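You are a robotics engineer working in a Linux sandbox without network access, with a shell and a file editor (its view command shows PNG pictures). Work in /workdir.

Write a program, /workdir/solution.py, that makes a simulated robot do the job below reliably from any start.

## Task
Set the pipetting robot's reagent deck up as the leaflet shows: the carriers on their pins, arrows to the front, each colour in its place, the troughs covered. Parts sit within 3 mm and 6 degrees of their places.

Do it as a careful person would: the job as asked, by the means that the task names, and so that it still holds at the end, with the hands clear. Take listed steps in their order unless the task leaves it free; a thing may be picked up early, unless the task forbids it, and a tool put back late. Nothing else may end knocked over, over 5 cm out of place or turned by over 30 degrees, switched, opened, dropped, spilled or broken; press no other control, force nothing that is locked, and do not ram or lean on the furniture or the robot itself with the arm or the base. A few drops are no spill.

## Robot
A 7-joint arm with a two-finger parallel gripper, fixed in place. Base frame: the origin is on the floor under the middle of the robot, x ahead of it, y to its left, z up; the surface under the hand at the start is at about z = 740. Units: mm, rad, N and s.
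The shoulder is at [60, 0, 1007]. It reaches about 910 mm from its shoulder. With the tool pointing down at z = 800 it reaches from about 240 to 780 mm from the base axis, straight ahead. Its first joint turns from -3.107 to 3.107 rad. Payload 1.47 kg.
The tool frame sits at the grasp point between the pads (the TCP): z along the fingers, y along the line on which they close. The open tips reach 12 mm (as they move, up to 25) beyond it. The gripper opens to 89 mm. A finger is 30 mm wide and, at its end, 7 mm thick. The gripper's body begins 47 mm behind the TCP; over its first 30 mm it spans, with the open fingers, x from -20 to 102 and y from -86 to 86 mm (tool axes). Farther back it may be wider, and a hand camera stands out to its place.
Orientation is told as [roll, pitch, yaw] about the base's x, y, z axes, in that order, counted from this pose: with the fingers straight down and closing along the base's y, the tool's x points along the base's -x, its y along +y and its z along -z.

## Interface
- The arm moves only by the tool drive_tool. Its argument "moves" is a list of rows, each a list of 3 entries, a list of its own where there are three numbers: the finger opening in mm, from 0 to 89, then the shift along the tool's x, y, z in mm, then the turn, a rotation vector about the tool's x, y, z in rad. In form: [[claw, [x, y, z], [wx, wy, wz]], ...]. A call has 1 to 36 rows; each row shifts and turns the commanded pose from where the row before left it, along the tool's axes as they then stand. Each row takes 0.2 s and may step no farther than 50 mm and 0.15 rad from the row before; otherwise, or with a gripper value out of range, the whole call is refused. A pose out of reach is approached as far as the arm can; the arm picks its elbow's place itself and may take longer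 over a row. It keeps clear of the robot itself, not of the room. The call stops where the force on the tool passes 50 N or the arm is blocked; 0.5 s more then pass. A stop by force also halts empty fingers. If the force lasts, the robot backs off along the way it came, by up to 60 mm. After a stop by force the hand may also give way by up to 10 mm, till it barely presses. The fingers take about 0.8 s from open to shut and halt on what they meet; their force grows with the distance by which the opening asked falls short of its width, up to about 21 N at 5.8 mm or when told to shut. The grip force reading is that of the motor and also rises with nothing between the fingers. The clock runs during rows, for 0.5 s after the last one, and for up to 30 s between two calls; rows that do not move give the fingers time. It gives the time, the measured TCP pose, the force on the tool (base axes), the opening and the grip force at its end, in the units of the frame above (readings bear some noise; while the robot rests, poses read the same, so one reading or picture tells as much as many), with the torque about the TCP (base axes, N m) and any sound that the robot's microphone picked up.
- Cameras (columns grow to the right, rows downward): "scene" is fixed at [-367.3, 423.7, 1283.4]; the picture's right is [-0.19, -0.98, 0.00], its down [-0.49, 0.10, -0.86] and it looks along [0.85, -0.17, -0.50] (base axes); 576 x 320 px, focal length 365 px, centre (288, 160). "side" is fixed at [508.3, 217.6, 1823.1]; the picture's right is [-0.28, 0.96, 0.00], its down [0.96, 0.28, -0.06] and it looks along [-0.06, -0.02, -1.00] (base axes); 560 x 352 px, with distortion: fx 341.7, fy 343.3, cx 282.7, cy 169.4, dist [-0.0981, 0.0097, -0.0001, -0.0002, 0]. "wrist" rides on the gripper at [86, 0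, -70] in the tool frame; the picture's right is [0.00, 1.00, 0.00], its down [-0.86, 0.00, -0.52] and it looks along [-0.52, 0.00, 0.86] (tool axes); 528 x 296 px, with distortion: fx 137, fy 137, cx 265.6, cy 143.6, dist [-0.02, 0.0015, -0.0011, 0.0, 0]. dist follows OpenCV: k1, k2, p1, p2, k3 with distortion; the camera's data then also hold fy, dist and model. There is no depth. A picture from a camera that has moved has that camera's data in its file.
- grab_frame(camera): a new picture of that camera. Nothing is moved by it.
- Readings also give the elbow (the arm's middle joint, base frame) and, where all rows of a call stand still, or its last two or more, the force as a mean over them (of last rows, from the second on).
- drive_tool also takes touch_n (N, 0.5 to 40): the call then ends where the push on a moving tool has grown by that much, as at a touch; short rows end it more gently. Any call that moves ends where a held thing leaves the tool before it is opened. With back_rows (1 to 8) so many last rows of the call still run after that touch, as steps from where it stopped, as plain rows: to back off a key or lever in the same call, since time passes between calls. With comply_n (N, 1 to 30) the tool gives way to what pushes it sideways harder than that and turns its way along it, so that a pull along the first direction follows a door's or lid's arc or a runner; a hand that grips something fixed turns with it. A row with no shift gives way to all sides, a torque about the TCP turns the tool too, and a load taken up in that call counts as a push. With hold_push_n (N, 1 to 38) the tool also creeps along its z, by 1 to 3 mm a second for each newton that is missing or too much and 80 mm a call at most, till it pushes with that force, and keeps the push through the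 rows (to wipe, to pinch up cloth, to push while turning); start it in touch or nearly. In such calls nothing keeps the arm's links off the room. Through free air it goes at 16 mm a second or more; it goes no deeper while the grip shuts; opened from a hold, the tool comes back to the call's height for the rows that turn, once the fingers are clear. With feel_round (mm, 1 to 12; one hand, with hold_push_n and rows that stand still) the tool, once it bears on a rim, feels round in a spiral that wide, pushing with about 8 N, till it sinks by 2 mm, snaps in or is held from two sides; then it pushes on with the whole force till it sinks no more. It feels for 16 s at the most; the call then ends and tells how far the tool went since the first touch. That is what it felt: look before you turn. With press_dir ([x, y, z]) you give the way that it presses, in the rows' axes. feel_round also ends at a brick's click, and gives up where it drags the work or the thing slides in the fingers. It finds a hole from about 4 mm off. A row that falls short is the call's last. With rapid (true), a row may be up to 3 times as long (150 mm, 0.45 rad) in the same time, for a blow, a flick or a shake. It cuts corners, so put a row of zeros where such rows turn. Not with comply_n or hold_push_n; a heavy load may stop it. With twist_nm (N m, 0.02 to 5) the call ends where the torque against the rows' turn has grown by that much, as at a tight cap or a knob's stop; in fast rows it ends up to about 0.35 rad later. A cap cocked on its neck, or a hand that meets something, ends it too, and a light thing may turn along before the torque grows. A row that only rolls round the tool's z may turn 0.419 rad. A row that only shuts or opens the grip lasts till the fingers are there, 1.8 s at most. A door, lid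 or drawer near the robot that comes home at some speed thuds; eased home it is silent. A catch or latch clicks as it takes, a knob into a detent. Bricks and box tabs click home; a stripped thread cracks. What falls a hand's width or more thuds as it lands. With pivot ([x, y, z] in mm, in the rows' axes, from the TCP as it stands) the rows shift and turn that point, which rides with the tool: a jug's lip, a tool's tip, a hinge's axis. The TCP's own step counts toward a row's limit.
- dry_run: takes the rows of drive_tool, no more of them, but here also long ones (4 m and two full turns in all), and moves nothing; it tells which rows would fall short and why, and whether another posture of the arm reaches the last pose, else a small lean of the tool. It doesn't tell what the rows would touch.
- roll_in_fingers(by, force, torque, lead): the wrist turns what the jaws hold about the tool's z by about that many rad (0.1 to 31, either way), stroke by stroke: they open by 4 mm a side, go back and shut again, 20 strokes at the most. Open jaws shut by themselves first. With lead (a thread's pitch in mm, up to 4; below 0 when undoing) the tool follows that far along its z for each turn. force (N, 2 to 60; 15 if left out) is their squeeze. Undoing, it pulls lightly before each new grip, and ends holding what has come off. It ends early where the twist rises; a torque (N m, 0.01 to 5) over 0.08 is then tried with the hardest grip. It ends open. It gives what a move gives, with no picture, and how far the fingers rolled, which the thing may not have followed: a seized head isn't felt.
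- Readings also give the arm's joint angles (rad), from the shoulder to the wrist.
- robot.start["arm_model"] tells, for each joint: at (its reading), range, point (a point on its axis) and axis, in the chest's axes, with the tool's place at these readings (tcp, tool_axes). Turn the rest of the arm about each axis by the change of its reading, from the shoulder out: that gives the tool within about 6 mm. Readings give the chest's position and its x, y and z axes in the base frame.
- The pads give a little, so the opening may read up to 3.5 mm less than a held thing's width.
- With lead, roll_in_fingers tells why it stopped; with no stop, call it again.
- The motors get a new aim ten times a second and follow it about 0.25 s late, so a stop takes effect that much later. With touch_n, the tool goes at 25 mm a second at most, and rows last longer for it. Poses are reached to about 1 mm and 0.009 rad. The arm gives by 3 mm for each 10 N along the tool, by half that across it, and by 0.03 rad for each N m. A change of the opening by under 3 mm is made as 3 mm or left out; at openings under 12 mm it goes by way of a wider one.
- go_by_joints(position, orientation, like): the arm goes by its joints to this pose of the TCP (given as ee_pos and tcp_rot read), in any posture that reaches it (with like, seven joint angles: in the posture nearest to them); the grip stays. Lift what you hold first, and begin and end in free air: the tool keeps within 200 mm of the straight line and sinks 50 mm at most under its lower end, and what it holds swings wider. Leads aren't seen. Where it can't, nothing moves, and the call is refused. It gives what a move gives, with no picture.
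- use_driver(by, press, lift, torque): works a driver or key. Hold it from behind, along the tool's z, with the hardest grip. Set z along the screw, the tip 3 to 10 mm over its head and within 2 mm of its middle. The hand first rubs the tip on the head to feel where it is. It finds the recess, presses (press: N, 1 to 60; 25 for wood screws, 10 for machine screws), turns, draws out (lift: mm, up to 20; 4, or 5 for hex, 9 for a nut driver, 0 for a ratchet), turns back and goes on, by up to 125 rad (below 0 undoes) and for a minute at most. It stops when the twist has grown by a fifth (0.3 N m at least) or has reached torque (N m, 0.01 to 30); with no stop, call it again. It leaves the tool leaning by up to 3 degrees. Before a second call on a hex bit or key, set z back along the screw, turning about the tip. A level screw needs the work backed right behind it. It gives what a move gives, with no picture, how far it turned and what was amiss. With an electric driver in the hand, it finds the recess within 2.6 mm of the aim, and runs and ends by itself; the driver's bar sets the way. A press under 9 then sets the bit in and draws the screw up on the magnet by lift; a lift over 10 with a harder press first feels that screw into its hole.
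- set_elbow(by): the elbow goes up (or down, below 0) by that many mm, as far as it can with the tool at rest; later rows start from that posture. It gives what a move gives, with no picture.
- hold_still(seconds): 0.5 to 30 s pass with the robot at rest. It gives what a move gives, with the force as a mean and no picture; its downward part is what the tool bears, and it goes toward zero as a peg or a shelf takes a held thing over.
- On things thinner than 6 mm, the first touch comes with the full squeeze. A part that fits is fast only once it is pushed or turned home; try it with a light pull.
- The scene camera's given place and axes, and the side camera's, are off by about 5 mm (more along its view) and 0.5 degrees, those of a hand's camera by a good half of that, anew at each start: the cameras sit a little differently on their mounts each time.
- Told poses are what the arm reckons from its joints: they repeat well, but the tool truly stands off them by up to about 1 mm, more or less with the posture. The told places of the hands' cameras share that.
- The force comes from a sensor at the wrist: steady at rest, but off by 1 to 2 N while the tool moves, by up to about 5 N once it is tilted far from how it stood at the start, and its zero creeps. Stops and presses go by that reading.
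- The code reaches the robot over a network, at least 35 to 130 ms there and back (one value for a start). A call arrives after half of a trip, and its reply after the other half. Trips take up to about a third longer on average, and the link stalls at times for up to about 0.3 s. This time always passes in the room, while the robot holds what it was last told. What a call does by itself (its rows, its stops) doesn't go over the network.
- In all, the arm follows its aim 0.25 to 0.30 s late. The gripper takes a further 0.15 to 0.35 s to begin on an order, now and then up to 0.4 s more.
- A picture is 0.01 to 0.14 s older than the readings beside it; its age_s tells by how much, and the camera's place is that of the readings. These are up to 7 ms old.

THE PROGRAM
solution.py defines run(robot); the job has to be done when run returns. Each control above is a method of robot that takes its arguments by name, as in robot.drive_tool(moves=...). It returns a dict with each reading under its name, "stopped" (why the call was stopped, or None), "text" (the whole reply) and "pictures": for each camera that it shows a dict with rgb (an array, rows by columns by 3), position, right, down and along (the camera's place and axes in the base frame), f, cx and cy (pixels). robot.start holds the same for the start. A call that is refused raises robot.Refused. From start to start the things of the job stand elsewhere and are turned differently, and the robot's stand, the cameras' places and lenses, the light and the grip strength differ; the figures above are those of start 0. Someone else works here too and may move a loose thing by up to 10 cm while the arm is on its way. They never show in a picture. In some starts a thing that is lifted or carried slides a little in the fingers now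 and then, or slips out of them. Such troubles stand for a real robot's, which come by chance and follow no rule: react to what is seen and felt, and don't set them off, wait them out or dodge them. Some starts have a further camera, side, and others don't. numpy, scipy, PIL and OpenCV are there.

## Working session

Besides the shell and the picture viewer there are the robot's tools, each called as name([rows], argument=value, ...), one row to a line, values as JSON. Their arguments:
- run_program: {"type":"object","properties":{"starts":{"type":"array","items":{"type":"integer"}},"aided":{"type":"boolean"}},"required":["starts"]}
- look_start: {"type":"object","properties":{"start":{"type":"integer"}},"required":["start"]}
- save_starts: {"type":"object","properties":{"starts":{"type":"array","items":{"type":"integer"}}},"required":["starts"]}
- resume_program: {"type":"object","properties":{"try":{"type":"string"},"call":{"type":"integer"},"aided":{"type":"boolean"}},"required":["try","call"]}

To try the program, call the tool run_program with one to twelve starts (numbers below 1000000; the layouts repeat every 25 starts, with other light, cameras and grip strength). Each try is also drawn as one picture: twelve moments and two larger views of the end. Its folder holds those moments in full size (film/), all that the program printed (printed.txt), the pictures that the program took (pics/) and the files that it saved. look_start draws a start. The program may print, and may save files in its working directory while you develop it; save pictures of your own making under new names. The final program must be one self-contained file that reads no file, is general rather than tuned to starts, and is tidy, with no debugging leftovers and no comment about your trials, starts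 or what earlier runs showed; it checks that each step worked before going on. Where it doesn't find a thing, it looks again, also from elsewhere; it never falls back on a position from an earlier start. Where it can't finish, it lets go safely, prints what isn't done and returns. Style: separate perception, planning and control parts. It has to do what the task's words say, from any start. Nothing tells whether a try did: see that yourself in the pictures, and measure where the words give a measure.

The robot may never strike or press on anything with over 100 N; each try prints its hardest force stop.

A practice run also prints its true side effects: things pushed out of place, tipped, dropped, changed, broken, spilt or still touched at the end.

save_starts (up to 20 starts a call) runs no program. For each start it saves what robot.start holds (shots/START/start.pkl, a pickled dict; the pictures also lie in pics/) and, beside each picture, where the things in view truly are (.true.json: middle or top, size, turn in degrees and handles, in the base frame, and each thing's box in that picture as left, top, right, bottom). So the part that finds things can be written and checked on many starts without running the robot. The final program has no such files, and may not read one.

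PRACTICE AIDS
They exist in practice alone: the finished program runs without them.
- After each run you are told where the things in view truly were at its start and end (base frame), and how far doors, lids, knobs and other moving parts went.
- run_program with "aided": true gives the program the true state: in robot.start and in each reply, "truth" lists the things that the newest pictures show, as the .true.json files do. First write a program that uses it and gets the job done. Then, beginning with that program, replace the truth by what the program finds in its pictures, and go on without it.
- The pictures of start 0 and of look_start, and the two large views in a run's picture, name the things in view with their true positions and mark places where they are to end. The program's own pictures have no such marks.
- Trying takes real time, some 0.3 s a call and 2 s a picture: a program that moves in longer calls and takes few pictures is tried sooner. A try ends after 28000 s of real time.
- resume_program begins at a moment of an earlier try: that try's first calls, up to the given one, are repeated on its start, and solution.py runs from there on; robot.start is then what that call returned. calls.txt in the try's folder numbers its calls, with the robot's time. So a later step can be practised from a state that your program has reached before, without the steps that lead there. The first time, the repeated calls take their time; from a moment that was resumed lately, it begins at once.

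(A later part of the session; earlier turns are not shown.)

```bash
cd /workdir && cat src/g_control.py src/h_job.py dev.py note.py
```

```text
# ========================================================================= control

class Arm:
    """Moves the tool along straight lines and keeps track of the commanded pose."""

    def __init__(self, robot):
        self.robot, self.reading = robot, robot.start
        self.claw, self.aim = FULL_OPENING, self.pose

    @property
    def pose(self):
        turn = Rotation.from_euler("xyz", self.reading["tcp_rot"]).as_matrix()
        return pose(self.reading["ee_pos"], turn @ FINGERS_DOWN)

    @property
    def opening(self):
        return self.reading["gripper_width"]

    @property
    def joints(self):
        return np.array(self.reading["joint angles"])

    def follow(self, path, step=48.0, **guard):
        """Go through the poses of a path; tell whether the last one was reached."""
        poses = [self.aim]
        for goal in path:
            start = poses[-1]
            count = int(max(distance(start, goal) / step, norm(turn_between(start, goal)) / 0.145)) + 1
            poses += [blend(start, goal, (i + 1) / count) for i in range(count)]
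        poses.append(poses[-1])
        for first in range(0, len(poses) - 1, 36):
            if not self._drive(poses[first:first + 37], guard):
                return False
        return True

    def _drive(self, poses, guard):
        steps = [inverse(a) @ b for a, b in zip(poses, poses[1:])]
        rows = [[self.claw, s[:3, 3].tolist(), turn_between(np.eye(4), s).tolist()] for s in steps]
        self.reading = self.robot.drive_tool(moves=rows, **guard)
        now, goal = self.pose, poses[-1]
        arrived = (self.reading["stopped"] is None and distance(now, goal) < 4
                   and norm(turn_between(now, goal)) < 0.03)
        trust = min(1.0, 0.25 + distance(poses[0], goal) / 300) if arrived else 1.0
        self.aim = blend(goal, now, trust)
        return arrived

    def set_opening(self, opening):
        self.claw = float(np.clip(opening, 0, FULL_OPENING))
        self.reading = self.robot.drive_tool(moves=[[self.claw, [0, 0, 0], [0, 0, 0]]] * 3)

    def take_posture(self, goal, joints):
        """Go to a pose by the joints, in the posture nearest to the given one."""
        angles = Rotation.from_matrix(goal[:3, :3] @ FINGERS_DOWN).as_euler("xyz")
        try:
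            self.reading = self.robot.go_by_joints(
                position=goal[:3, 3].tolist(), orientation=angles.tolist(), like=joints.tolist())
        except self.robot.Refused:
            return False
        self.aim = self.pose
        return True

    def feel_in(self, spiral, push):
        """Press a held part straight down and feel round till it sinks into its place."""
        self.reading = self.robot.drive_tool(moves=[[self.claw, [0, 0, 0], [0, 0, 0]]] * 4, hold_push_n=push,
                                             feel_round=spiral, press_dir=(-self.pose[2, :3]).tolist())
        self.aim = self.pose

    def picture(self, camera="wrist"):
        return self.robot.grab_frame(camera=camera)["pictures"][camera]


# ========================================================================= the job

OVERLOOK = 1060.0          # a height for the tool above everything on the bench
ABOVE = 45.0               # how far over its place a held part is measured
TRIES = 12                 # the most moves spent on a part in one round

# Tool poses over the deck (x, y, height, heading, lean) that show the plate from several sides.
CALIBRATION = [(0, 0, 160, 0, 0), (0, -10, 110, 0, 0.3), (0, 0, 120, -1.5, 0), (0, 0, 120, 1.5, 0), (0, 0, 140, 2.5, -0.25)]
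# The spots round the deck that a survey looks at.
SURVEY = [(-200, 20), (-380, 90), (-370, -40), (-100, -130), (130, -130), (220, 40), (370, -110), (390, 60), (320, 200)]
DULL = ("black", "white", "grey", "brown")


class Setback(Exception):
    """A step did not work out, and the part has to be looked for anew."""


class Scout:
    """Takes the hand camera round the bench and keeps the bench's model up to date."""

    def __init__(self, arm, bench, planner):
        self.arm, self.bench, self.planner = arm, bench, planner

    def look(self):
        return self.bench.view(self.arm.picture(), self.arm.pose, self.arm.opening)

    def go(self, room, goal, opening):
        """Take the empty hand to a pose, and open it as asked on the way."""
        arm = self.arm
        points = np.vstack([hand_points(arm.claw), hand_points(opening)])
        path = self.planner.route(room, arm.aim, goal, points)
        if path is None:
            return False
        if opening != arm.claw:
            arm.follow(path[:1])
            arm.set_opening(opening)
        if room.clearance(goal[None], points)[0] < 3:
            return arm.follow(path[:-1]) and arm.follow([goal], step=4.5, touch_n=5)
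        return arm.follow(path)

    def look_from(self, room, tool):
        """A list with the view from a free pose, empty if the hand does not get there.

        Straight moves let the elbow creep sideways, so it is put back here where there is room.
        """
        arrived = self.go(room, tool, FULL_OPENING)
        if abs(self.arm.joints[2]) > 0.45:
            self.arm.take_posture(self.arm.aim, self.planner.kinematics.solve([self.arm.aim])[0][0])
        return [self.look()] if arrived else []

    def views_of(self, points, reach, wishes, taken=()):
        """Add pictures of the points to those taken, one for each wished turn and lean."""
        room, views = Room(self.bench), list(taken)
        for turn, lean in wishes:
            tool = self.planner.viewpoint(room, points, reach, turn, lean, views)
            views += self.look_from(room, tool) if tool is not None else []
        return views

    def find_deck(self):
        """Find the deck from above, calibrate the camera on it and find the leaflet behind it."""
        arm, bench, kinematics = self.arm, self.bench, self.planner.kinematics
        bearing, overviews = self.planner.bearing(arm.pose[:3, 3]), []
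        for turn in (0, 0.6, -0.6, 1.2, -1.2):
            arm.follow([shifted(arm.aim, Z * max(0, OVERLOOK - arm.aim[2, 3]))])
            heading = bearing + turn
            tool = tool_pose(kinematics.shoulder * [1, 1, 0] + [400 * np.cos(heading), 400 * np.sin(heading), OVERLOOK], heading)
            arm.take_posture(tool, kinematics.solve([tool])[0][0])
            overviews.append(self.look())
            if bench.find_deck(overviews):
                views = self.deck_views()
                if len(views) > 2 and bench.calibrate(views):
                    if not bench.find_leaflet(views):
                        bench.find_leaflet(self.views_of(carry(bench.deck, [(0, 140, 60)]), 300, [(0.5, 0.3), (-0.5, 0.3)], views))
                    return views
        return None

    def deck_views(self):
        deck, room, views = self.bench.deck, Room(self.bench), []
        back = np.arctan2(deck[1, 1], deck[0, 1])
        side = 1 if wrap(self.planner.bearing(deck[:3, 3]) - back) > 0 else -1
        for *place, heading, lean in CALIBRATION:
            views += self.look_from(room, tool_pose(carry(deck, place), back + side * heading, lean))
        return views

    def survey(self, parts, views=(), rounds=3):
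        """Look all over the bench for the parts, from other sides each round till all are found."""
        bench, views = self.bench, list(views)
        missing = sorted(parts, key=lambda part: part.colour in DULL)
        for count in range(rounds):
            for i, spot in enumerate(SURVEY):
                turn = bench.rng.uniform(-1.5, 1.5) if count else 0.7 * (i % 3 - 1)
                views += self.views_of(carry(bench.deck, [(*spot, 20)]), 250 - 30 * count, [(turn, 0.1)])
            missing = [part for part in missing if not (bench.find(part, views) or bench.find(part, views, effort=4))]
            views = views[-len(SURVEY):]
            if not missing:
                return

    def locate(self, part):
        """Measure a part from two sides, searching farther if it is not where it was; give the views."""
        bench, reach = self.bench, 135 + 0.3 * part.shape.size.max()
        for _ in range(4):
            if part.pose is None:
                self.survey([part], rounds=2)
                if part.pose is None:
                    break
            spot = part.middle
            views = self.views_of(carry(part.pose, part.shape.corners), reach, [(0.9, -0.2), (-0.9, -0.2)])
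            if not (views and bench.find(part, views, spot)):
                views = self.views_of(spot[None], 240, [(-1.5, 0), (0, 0.2), (1.5, 0)], views)
                if not (views and bench.find(part, views, spot, 2.5 * NUDGE, effort=4)):
                    part.pose = None
            elif norm(part.middle - spot) < 60:
                self.check_neighbours(part, views)
                return views
        raise Setback("I cannot find it")

    def check_neighbours(self, part, views):
        """Check the loose parts that the pictures show round a part; tell whether they lie as before."""
        bench, unchanged = self.bench, True
        for other in bench.parts:
            if other is part or other.pose is None or other.is_seated or norm(other.middle - part.middle) > 220:
                continue
            witnesses, before = [view for view in views if bench.is_in_sight(other, view)], other.middle
            if witnesses and not bench.is_there(other, witnesses):
                bench.find(other, views, before)
                note('neighbour', other, norm(other.middle - before))
                unchanged &= norm(other.middle - before) < 10
        return unchanged


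class Handler:
    """Moves one part: grips it, carries it, lowers it under force watch and lets go."""

    def __init__(self, scout, part, may_seat):
        self.scout, self.arm, self.bench, self.planner = scout, scout.arm, scout.bench, scout.planner
        self.part, self.may_seat, self.room = part, may_seat, Room(scout.bench, part)
        self.plan = self.planner.transfer(self.room, part, may_seat)

    def move(self, views):
        self.approach(views)
        source = self.part.pose
        try:
            self.grip()
            self.deliver(source)
        finally:
            self.arm.set_opening(max(opening_for(self.plan.width), self.arm.opening + 6))
            self.withdraw()

    def withdraw(self):
        self.arm.follow([self.arm.aim @ pose((0, 0, -APPROACH))], step=15)

    def approach(self, views):
        """Stop short of the part, make sure that nothing has moved, close in and look once more."""
        arm, part, plan = self.arm, self.part, self.plan
        if not self.scout.go(self.room, plan.pick @ pose((0, 0, -APPROACH)), plan.opening):
            self.planner.failures.append(plan.pick)
            raise Setback("the hand did not get there")
        view = self.scout.look()
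        if not (self.bench.is_there(part, [view]) and self.scout.check_neighbours(part, [view])):
            raise Setback("things have moved")
        seen = refine(part, part.pose, views + [view], self.bench.solids(part), self.bench.ground(part), (2, 1.5))
        part.pose, plan.pick = seen, seen @ inverse(part.pose) @ plan.pick
        arrived = arm.follow([plan.pick @ pose((0, 0, -0.8 * APPROACH)), plan.pick], step=4.5, touch_n=5)
        if not (arrived and self.bench.is_there(part, [self.scout.look()])):
            self.planner.failures.append(plan.pick)
            self.withdraw()
            raise Setback("it is not between the fingers" if arrived else "the fingers met something")

    def grip(self):
        self.arm.set_opening(0)
        if not self.is_holding():
            self.planner.failures.append(self.plan.pick)
            raise Setback("the grip missed")

    @property
    def held(self):
        """Where the part is if it has not shifted in the fingers."""
        return self.arm.pose @ inverse(self.plan.grip)

    def is_holding(self):
        return -3.8 < self.arm.opening - self.plan.width < 2.5

    def follow(self, path, **options):
        """Move with the part in hand; tell whether the end of the path was reached."""
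        arrived = self.arm.follow(path, **options)
        self.part.pose = self.held
        if not self.is_holding():
            self.part.pose = settle(self.part.shape, self.held[None], self.bench.floor)[0]
            raise Setback("it slipped out of the fingers")
        return arrived

    def deliver(self, source):
        """Bring the held part to its target; failing that to a free spot, or back to its source."""
        misfits = 0
        for _ in range(8):
            self.follow([shifted(self.arm.aim, 20 * Z)], step=5, touch_n=15)
            if misfits >= 2:
                self.may_seat, misfits = False, 0
                self.retarget(source)
            if not self.carry_over():
                misfits += 1
            elif (tool := self.measure(source)) is None:
                misfits += 0.5
            elif self.lower(tool):
                return
            else:
                misfits += 1
        self.follow([shifted(self.arm.aim, -200 * Z)], step=4, touch_n=5)
        raise Setback("it does not go down into place")

    def carry_over(self):
        plan = self.plan
        above = shifted(plan.target @ plan.grip, ABOVE * Z)
        points = np.vstack([hand_points(plan.width), carry(inverse(plan.grip), self.part.shape.corners)])
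        path = [above] if self.is_over(above) else self.planner.route(self.room, self.arm.aim, above, points)
        return path is not None and self.follow(path)

    def is_over(self, tool):
        return norm((tool - self.arm.aim)[:2, 3]) < 15 and norm(turn_between(tool, self.arm.aim)) < 0.15

    def measure(self, source):
        """Look how the part sits in the fingers and where its place is; give the tool's pose
        for putting it there, or None if the hand has to go elsewhere first.
        """
        plan, part, view = self.plan, self.part, self.scout.look()
        held = self.bench.in_hand(part, self.held, view)
        held = self.held if held is None else held
        plan.grip, target = inverse(held) @ view.tool, plan.target
        if plan.is_seat:
            target = self.bench.seat_as_seen(part, view, held) @ inverse(self.bench.goal(part)) @ target
        tool = target @ plan.grip
        if not self.planner.can_hold(self.room, tool, plan.width):
            self.retarget(source)
            return None
        return tool if self.is_over(tool) else None

    def retarget(self, source):
        plan = self.planner.put_down(self.room, self.part, self.plan, self.may_seat)
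        self.plan = plan or Transfer(0, self.plan.grip, self.plan.width, source, False)

    def lower(self, tool):
        """Lower the part till it touches; tell whether it went far enough down to be let go."""
        self.follow([shifted(tool, (ABOVE - 10) * Z), shifted(tool, -1.5 * Z)], step=3.2, touch_n=7)
        short, depth = self.arm.pose[2, 3] - tool[2, 3], self.part.depth
        note('lowered', self.part, short, self.arm.reading)
        if self.plan.is_seat and depth / 2 < short < depth + 6:
            self.arm.feel_in(5, 10)
            short = self.arm.pose[2, 3] - tool[2, 3]
            note('felt', self.part, short, self.arm.reading)
            self.part.pose = self.held
        return short < (depth / 2 if self.plan.is_seat else 20)


def clear_away(scout, parts):
    """Move the first of the parts that can be gripped to a free spot; tell whether there was one."""
    for part in parts:
        views = scout.locate(part)
        handler = Handler(scout, part, may_seat=False)
        if handler.plan is not None:
            handler.move(views)
            scout.locate(part)
            return True
    return False


def set_in(scout, part):
    """Bring a part to its place, by way of other spots if need be, and see that it sits there."""
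    bench, planner = scout.bench, scout.planner
    for attempt in range(TRIES):
        try:
            if attempt % 5 == 4:
                scout.survey([other for other in bench.parts if not other.is_seated], rounds=1)
            views = scout.locate(part)
            part.is_seated = bench.is_home(part, part.pose)
            if part.is_seated:
                part.pose = bench.goal(part)
                return
            if clear_away(scout, planner.in_the_way(part, bench.goal(part), 12)):
                continue
            handler = Handler(scout, part, may_seat=True)
            if handler.plan is not None:
                handler.move(views)
            elif not clear_away(scout, planner.in_the_way(part, part.pose, 70)):
                print(f"{part.name}: there is no way to grip it")
                return
        except Setback as setback:
            print(f"{part.name}: {setback}")
            if part.pose is None:
                return


def inspect(scout):
    """Look at the deck from three sides, and strike out the parts that do not show in their places."""
    bench = scout.bench
    views = scout.views_of(carry(bench.deck, [(0, 0, 50)]), 190, [(-1.3, 0.1), (0, 0.2), (1.3, 0.1)])
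    for part in reversed(bench.parts):
        if part.is_seated and not any(other.is_seated and other.bearer is part for other in bench.parts):
            part.is_seated = bench.find(part, views, part.middle, 20) and bench.is_home(part, part.pose)
            if part.is_seated:
                part.pose = bench.goal(part)


def run(robot):
    arm, bench = Arm(robot), Bench()
    camera = inverse(arm.pose) @ View(robot.start["pictures"]["wrist"], arm.pose, arm.opening).told
    scout = Scout(arm, bench, Planner(Kinematics(robot.start), bench, camera))
    note('begin', scout)
    views = scout.find_deck()
    if views is None:
        print("Not done: I cannot find the deck.")
        return
    scout.survey(bench.parts, views)
    for _ in range(3):
        for part in bench.parts:
            if not part.is_seated and part.can_be_seated:
                set_in(scout, part)
        inspect(scout)
        if all(part.is_seated for part in bench.parts):
            break
    arm.follow([shifted(arm.aim, 50 * Z)])
    missing = [part.name for part in bench.parts if not part.is_seated]
    print("Not in place: " + ", ".join(missing) if missing else "The deck is set up.")

# ---------------------------------------------------------------- dev only
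import resource, pickle, time, traceback
np.set_printoptions(precision=2, suppress=True, linewidth=170)
DEV = dict(views=[], events=[], truth={}, calls=0, last=None, said=[], now=[])
KINDS = {'trough carrier': 'trough carrier', 'vial carrier': 'vial carrier', 'tip carrier': 'tip carrier', 'trough': 'reagent trough', 'vial': 'dye vial', 'cup': 'used tip cup', 'rack': 'pipette tip rack'}


def _err(part, T):
    kind = 'trough lid' if part.name.startswith('lid') else KINDS.get(part.name) or KINDS[part.name.split()[-1]]
    c = carry(T, part.shape.middle)
    ts = [t for t in DEV['now'] if t['name'] == kind]
    if not ts:
        return ''
    t = min(ts, key=lambda t: norm(c - t['centre']))
    per = {0: 1e-9, 1: 360, 2: 180}[part.symmetry]
    dy = (np.degrees(np.arctan2(T[1, 0], T[0, 0])) - t['yaw'] + per / 2) % per - per / 2
    return f"ERR {np.round(c - t['centre'], 1)} yaw {dy:.0f} tilt {np.degrees(tilt(T)):.0f}/{t['tilt']}"


def note(kind, *a):
    ids = lambda views: [getattr(v, 'n', -1) for v in views]
    say = lambda *x: print(f"  [{DEV['calls']}]", *x)
    if kind == 'begin':
        DEV['scout'] = a[0]
    elif kind == 'shows':
        if DEV['last']:
            c, e, n = a[0]
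            what, DEV['last'] = DEV['last'], None
            DEV['events'][-1]['shows'] = (c, e, n)
            if not what.startswith('confirm') or e < .33 or c < .45 or n < 20:
                say(what, f"c{c:.2f} e{e:.2f} n{n:.0f}")
    elif kind in ('find', 'confirm', 'in hand'):
        part, T, views = a[:3]
        b = DEV['scout'].bench
        DEV['events'].append(dict(kind=kind, part=b.parts.index(part), T=T, views=ids(views), more=a[3:], poses=[p.pose for p in b.parts], seated=[p.is_seated for p in b.parts]))
        if T is None:
            say(kind, part.name, 'nothing')
        else:
            v = ids(views)
            DEV['last'] = f"{kind} {part.name} v{v if len(v) < 5 else len(v)} @{carry(inverse(b.deck), carry(T, part.shape.middle)).round(0)} {_err(part, T)}" + DEV.pop('home', '')
            if kind == 'in hand':
                d = inverse(views[0].tool) @ T @ inverse(a[3]) @ views[0].tool
                m = views[0].tool[:3, :3].T @ (carry(T, part.shape.middle) - carry(a[3], part.shape.middle))
                DEV['last'] += f" slid {m.round(1)} {turn_between(np.eye(4), d)[1]:.3f} {a[4].round(1)}"
    elif kind == 'transfer':
        part, p = a[:2]
        say('plan', part.name, 'seat' if p.is_seat else 'PARK', f"w{p.width:.0f} lean {lean_of(p.pick):.2f}->{lean_of(p.target @ p.grip):.2f} tw {a[2]} grip {p.grip[:3, 3].round(0)} cost {p.cost:.2f}")
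    elif kind in ('lowered', 'felt'):
        say(kind, f"short {a[1]:.1f} f {a[2]['force']} {str(a[2]['stopped'])[:60]}")
    elif kind == 'miss':
        if norm(a[1][:3, 3]) < 30:
            say('miss', a[0].name, a[1][:3, 3].round(1), f"tilt {tilt(a[1]):.3f} yaw {np.arctan2(a[1][1, 0], a[1][0, 0]):.3f}")
    elif kind == 'home':
        DEV['home'] = f" home {a[3](a[1]):.2f} free {a[3](a[2]) if a[2] is not None else 0:.2f}"
    elif kind == 'neighbour':
        say('NEIGHBOUR', a[0].name, round(a[1], 1))


class Spy:
    def __init__(self, robot):
        self.robot, self.start, self.Refused = robot, robot.start, robot.Refused

    def __getattr__(self, name):
        def call(**k):
            r = getattr(self.robot, name)(**k)
            DEV['calls'] += 1
            if DEV['calls'] > 700:
                raise KeyboardInterrupt
            if name == 'grab_frame':
                DEV['now'] = list(r.get('truth') or [])
            elif r['stopped'] and not ('touch_n' in k and k['moves'][0][0] == 0 and 'as much as' in r['stopped']):
                print(f"  [{DEV['calls']}] STOPPED {name}: {r['stopped'][:70]} | f {r['force']} w {r['gripper_width']} j {r['joint angles']}")
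            DEV['t'] = r.get('time_s', DEV.get('t'))
            return r
        return call


_view, _run, _follow = Bench.view, run, Arm.follow


def _spy_view(self, picture, tool, opening):
    v = _view(self, picture, tool, opening)
    v.n = len(DEV['views'])
    DEV['views'].append(dict(pic=dict(picture), T=tool, w=opening, truth=DEV['now'], call=DEV['calls'], j=DEV['scout'].arm.joints))
    return v


def _spy_follow(self, path, *a, **k):
    ok = _follow(self, path, *a, **k)
    if not ok and self.reading['stopped'] is None:
        print(f"  [{DEV['calls']}] SHORT by {(path[-1] - self.pose)[:3, 3]} {turn_between(self.pose, path[-1])} j {self.joints}")
    return ok


Bench.view, Arm.follow = _spy_view, _spy_follow


_print, _log = print, open('dev.txt', 'w')


def print(*a):
    if a and isinstance(a[0], str) and not a[0].startswith((' ', 'calls', '*', 'Trace')):
        DEV['said'].append(f"[{DEV['calls']}] {a[0]}")
    _print(*a, file=_log, flush=True)


def run(robot):
    t = time.process_time()
    try:
        _run(Spy(robot))
    except BaseException:
        _print(traceback.format_exc()[-900:])
    b = DEV['scout'].bench
    j = np.array([v['j'] for v in DEV['views']])
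    _print('; '.join(DEV['said'][-14:]))
    _print(f"rss {resource.getrusage(0).ru_maxrss / 1e3:.0f} calls {DEV['calls']} pics {len(DEV['views'])} cpu {time.process_time() - t:.0f} sim {DEV['t']} j3 {j[:, 2].min():.2f} {j[:, 2].max():.2f}")
    pickle.dump(dict(log=DEV['views'], events=DEV['events'], deck=b.deck, leaflet=b.leaflet, mount=b.mount, white=b.white,
                     start={k: (dict(v) if k == 'pictures' else v) for k, v in dict(robot.start).items()}), open('log.pkl', 'wb'))
def note(*a): pass
```

```bash
cd /workdir && cat rl.py ds.py ed.py p1.py p2.py p3.py; ls runs
```

```text
"""helpers for run logs"""
from ds import *
import lib,sys,time
np.set_printoptions(precision=2,suppress=True,linewidth=170)
class Log:
    def __init__(s,name):
        s.d=pickle.load(open(glob.glob(f'runs/{name}*/log.pkl')[0],'rb'));s.b=b=Bench()
        b._lay_deck(s.d['deck']);b.leaflet,b.mount,b.white=s.d['leaflet'],s.d['mount'],s.d['white'];s.ev=s.d['events']
    def view(s,i):
        e=s.d['log'][i];return s.b.view(e['pic'],e['T'],e['w'])
    def truth(s,i): return s.d['log'][i]['truth']
    def at(s,e):
        for p,T,k in zip(s.b.parts,e['poses'],e['seated']): p.pose,p.is_seated=T,k
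        return s.b.parts[e['part']],[s.view(i) for i in e['views']]
    def event(s,kind,v): return [e for e in s.ev if e['kind']==kind and v in e['views']]
def crop(view,items,centre,half=40,s=6):
    im=overlay(view,items,s);u=view.pixels(carry(view.inward,centre))[0];x,y=((u+.5)*s).astype(int)
    im=cv2.copyMakeBorder(im,*[half*s]*4,cv2.BORDER_CONSTANT);return im[y:y+2*half*s,x:x+2*half*s]
import pickle,glob,numpy as np,cv2
def load(n):
    return pickle.load(open(glob.glob(f'runs/00[78]_start{n}/log.pkl')[0],'rb'))
ALL=[100,101,102,104,105,106,107,109,111,112,115,116,117,121,123]
def mosaic(ims,cols):
    h,w=ims[0].shape[:2]
    ims=list(ims)+[np.zeros_like(ims[0])]*(-len(ims)%cols)
    return np.vstack([np.hstack(ims[i:i+cols]) for i in range(0,len(ims),cols)])
from lib import *
def views_of(d): return [View(e['pic'],e['T'],e['w']) for e in d['log']]
def tr(d,name): return [t for t in d['truth'] if t['name']==name]
def truth_pose(t): return pose((*t['centre'][:2],t['foot_top_z'][0]),Z*np.radians(t['yaw']))
def deck_truth(d):
    T=truth_pose(tr(d,'deck plate')[0]);T[2,3]=740;return T
def overlay(view,items,s=2,gain=None):
    im=cv2.resize(np.clip(view.rgb[...,::-1]*(gain or 170/view.white.mean()),0,255).astype(np.uint8),None,fx=s,fy=s,interpolation=cv2.INTER_CUBIC)
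    for shape,T in items:
        e=shape.edges[showing(shape.edges,carry(inverse(T),view.eye))];P=carry(T,e[:,0])
        P=P[view.sees(P,[x.moved(T) for x in shape.solids])]
        for u in view.pixels(carry(view.inward,P))[0]: cv2.circle(im,tuple(np.round(((u+.5)*s-.5)*8).astype(int)),6,(255,0,255),-1,cv2.LINE_AA,3)
    return im
NAMES={'trough carrier':'trough carrier','vial carrier':'vial carrier','tip carrier':'tip carrier','trough':'reagent trough','lid':'trough lid','vial':'dye vial','cup':'used tip cup','rack':'pipette tip rack'}
def kind(name):
    if name.startswith('lid'): return 'trough lid'
    return NAMES.get(name) or NAMES[name.split()[-1]]
def error(part,T,truth):
    c=carry(T,part.shape.middle)
    t=min([t for t in truth if t['name']==kind(part.name)],key=lambda t:norm(c-t['centre']))
    per={0:1e-9,1:360,2:180}[part.symmetry]
    dy=(np.degrees(np.arctan2(T[1,0],T[0,0]))-t['yaw']+per/2)%per-per/2
    return c-t['centre'],dy,np.degrees(tilt(T))-t['tilt'],t
def judge(shape,T,V,solids=()):
    so=[s.moved(T) for s in shape.solids]+list(solids)
    c,e,n=matches(shape,T[None],V,.7,1,so);return np.r_[c,e,c*(e+.05)*np.sqrt(n)]
def sub(f,*pairs):
    s=open(f).read()
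    for a,b in zip(pairs[::2],pairs[1::2]):
        assert a in s,(f,a)
        s=s.replace(a,b)
    open(f,'w').write(s)
def cut(f,a,b,new):
    s=open(f).read();i=s.index(a);j=s.index(b,i) if b else len(s)
    open(f,'w').write(s[:i]+new+s[j:])
"""plan the whole job from the true layout"""
from ds import *
import lib,time,sys,json
np.set_printoptions(precision=2,suppress=True,linewidth=170)
def layout(n):
    st=pickle.load(open(f'shots/{n}/start.pkl','rb'));th={}
    for f in glob.glob(f'shots/{n}/**/*.true.json',recursive=True):
        j=json.load(open(f));j=j['things'] if isinstance(j,dict) and 'things' in j else j
        for t in j: th[t['name'],tuple(t['centre'])]=t
    return st,list(th.values())
def true_bench(n,rng=None):
    st,th=layout(n);b=Bench();d=dict(truth=th);b._lay_deck(deck_truth(d))
    b.leaflet=b.deck@pose((15,170,0))
    lf=tr(d,'leaflet') or [t for t in th if 'leaflet' in t['name']]
    if lf:
        T=pose((*lf[0]['centre'][:2],740),Z*np.radians(lf[0]['yaw']));b.leaflet=T@pose((0,-96,0))
    if n+100 in ALL:
        dd=load(n+100);b.leaflet=truth_pose(tr(dd,'deck leaflet')[0])@pose((0,-96.5,0))
    pool={}
    for t in th: pool.setdefault(t['name'],[]).append(t)
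    if rng is not None:
        for v in pool.values(): rng.shuffle(v)
    for p in b.parts:
        t=pool[kind(p.name)].pop(0);c=np.array(t['centre']);R=spin(Z*np.radians(t['yaw']))
        if t['tilt']>170: R=R@UPSIDE_DOWN
        elif t['tilt']>80: R=R@ON_SIDE[0]
        elif t['tilt']:
            x,y,_=carry(inverse(b.deck),c);out=min([(abs(x-410),X),(abs(y+150),-Y),(abs(y-120),Y)],key=lambda e:e[0])[1]
            R=spin(np.cross(Z,b.deck[:3,:3]@out)*np.radians(t['tilt']))@R
        T=shifted(R,c)@pose(-p.shape.middle);p.pose=settle(p.shape,T[None],b.floor)[0]
    return st,b
def camera_of(st):
    a=Arm(type('R',(),dict(start=st)));return inverse(a.pose)@View(st['pictures']['wrist'],a.pose,89).told
if __name__=='__main__':
    info={}
    lib.note=lambda k,*a: info.__setitem__(k,a)
    for n in map(int,sys.argv[1:]):
        sys.stdout.flush()
        st,b=true_bench(n);pl=Planner(Kinematics(st),b,camera_of(st));print('==',n)
        for p in b.parts:
            for k in range(4):
                t0=time.time();room=Room(b,p);t1=time.time();plan=pl.transfer(room,p);t2=time.time()
                if plan is None: print('  NO PLAN',p.name);break
                put=plan.target@plan.grip
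                held=np.vstack([hand_points(plan.width),carry(inverse(plan.grip),p.shape.corners)])
                r=pl.route(room,shifted(plan.pick,Z*60),shifted(put,Z*45),held);t3=time.time()
                v=pl.viewpoint(room,carry(p.pose,p.shape.corners),170,0,0);t4=time.time()
                _,_,tw,tk=info['transfer'];gc=plan.cost
                odd=not plan.is_seat or lean_of(plan.pick)>.01 or tk>.4 or r is None or v is None or tw
                if odd or len(sys.argv)==2:
                  print(f'  {p.name:24s} {"seat" if plan.is_seat else "PARK"} w{plan.width:.0f} lean {lean_of(plan.pick):.2f}->{lean_of(put):.2f} tw {tw} grip {plan.grip[:3,3]} take {tk:.2f} g {gc:.2f} {info["destination"][1][:4]} route {r and len(r)} view {v is not None} t {t1-t0:.1f} {t2-t1:.1f} {t3-t2:.1f} {t4-t3:.1f}')
                p.pose=plan.target
                if plan.is_seat: break
"""plan odd cases from true layouts"""
from p1 import *
info={}
lib.note=lambda k,*a: info.__setitem__(k,a)
def chain(pl,b,p):
    for k in range(5):
        t0=time.time();room=Room(b,p);plan=pl.transfer(room,p);t2=time.time()
        if plan is None: print('  NO PLAN',p.name);break
        put=plan.target@plan.grip
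        held=np.vstack([hand_points(plan.width),carry(inverse(plan.grip),p.shape.corners)])
        r=pl.route(room,shifted(plan.pick,Z*20),shifted(put,Z*45),held);t3=time.time()
        D=inverse(b.deck)
        print(f'  {p.name:14s} {"seat" if plan.is_seat else "PARK"} w{plan.width:.0f} lean {lean_of(plan.pick):.2f}->{lean_of(put):.2f} z {(D@plan.pick)[:2,2]} take {info["transfer"][3]:.2f} g {plan.cost:.2f} to {(D@plan.target)[:3,3].round(0)} tilt {tilt(plan.target):.2f} route {r and len(r)} t {t2-t0:.1f} {t3-t2:.1f}',flush=True)
        p.pose=plan.target
        if plan.is_seat: break
if __name__=='__main__':
  for n in map(int,sys.argv[1:]):
    for case in range(2):
        st,b=true_bench(n);pl=Planner(Kinematics(st),b,camera_of(st))
        for p in b.parts[:7]: p.pose=b.goal(p);p.is_seated=True
        p=max(b.parts[7:11],key=lambda p:tilt(p.pose));print('==',n,case,carry(inverse(b.deck),p.middle).round(0),(inverse(b.deck)@p.pose)[:3,2])
        if case==1: p.pose=p.pose@pose(2*p.shape.middle,X*np.pi);print(' flipped')
        p.pose=pose(p.middle,Z*np.pi/2)@shifted(p.pose,-p.middle)
        chain(pl,b,p)
from p1 import *
for n in range(25):
    st,b=true_bench(n);K=Kinematics(st);D=inverse(b.deck);s=carry(D,K.shoulder)
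    far=sorted(b.parts,key=lambda p:-norm((p.middle-K.shoulder)[:2]))[:2]
    print(n,'shoulder',s[:2].round(0),*[f"{p.name[:12]} d{norm((p.middle-K.shoulder)[:2]):.0f} @{carry(D,p.middle)[:2].round(0)} yaw {np.degrees(np.arctan2((D@p.pose)[1,0],(D@p.pose)[0,0])):.0f} t{np.degrees(tilt(p.pose)):.0f};" for p in far], 'near',min(round(norm((p.middle-K.shoulder)[:2])) for p in b.parts))
003_start1
004_start2
005_start22
006_start22
007_start101
007_start105
007_start117
008_start100
008_start102
008_start104
008_start106
008_start107
008_start109
008_start111
008_start112
008_start115
008_start116
008_start121
008_start123
009_start122
010_start22
011_start200
011_start203
011_start205
011_start221
012_start200
012_start201
012_start206
012_start217
013_start202
013_start209
013_start223
013_start226
```

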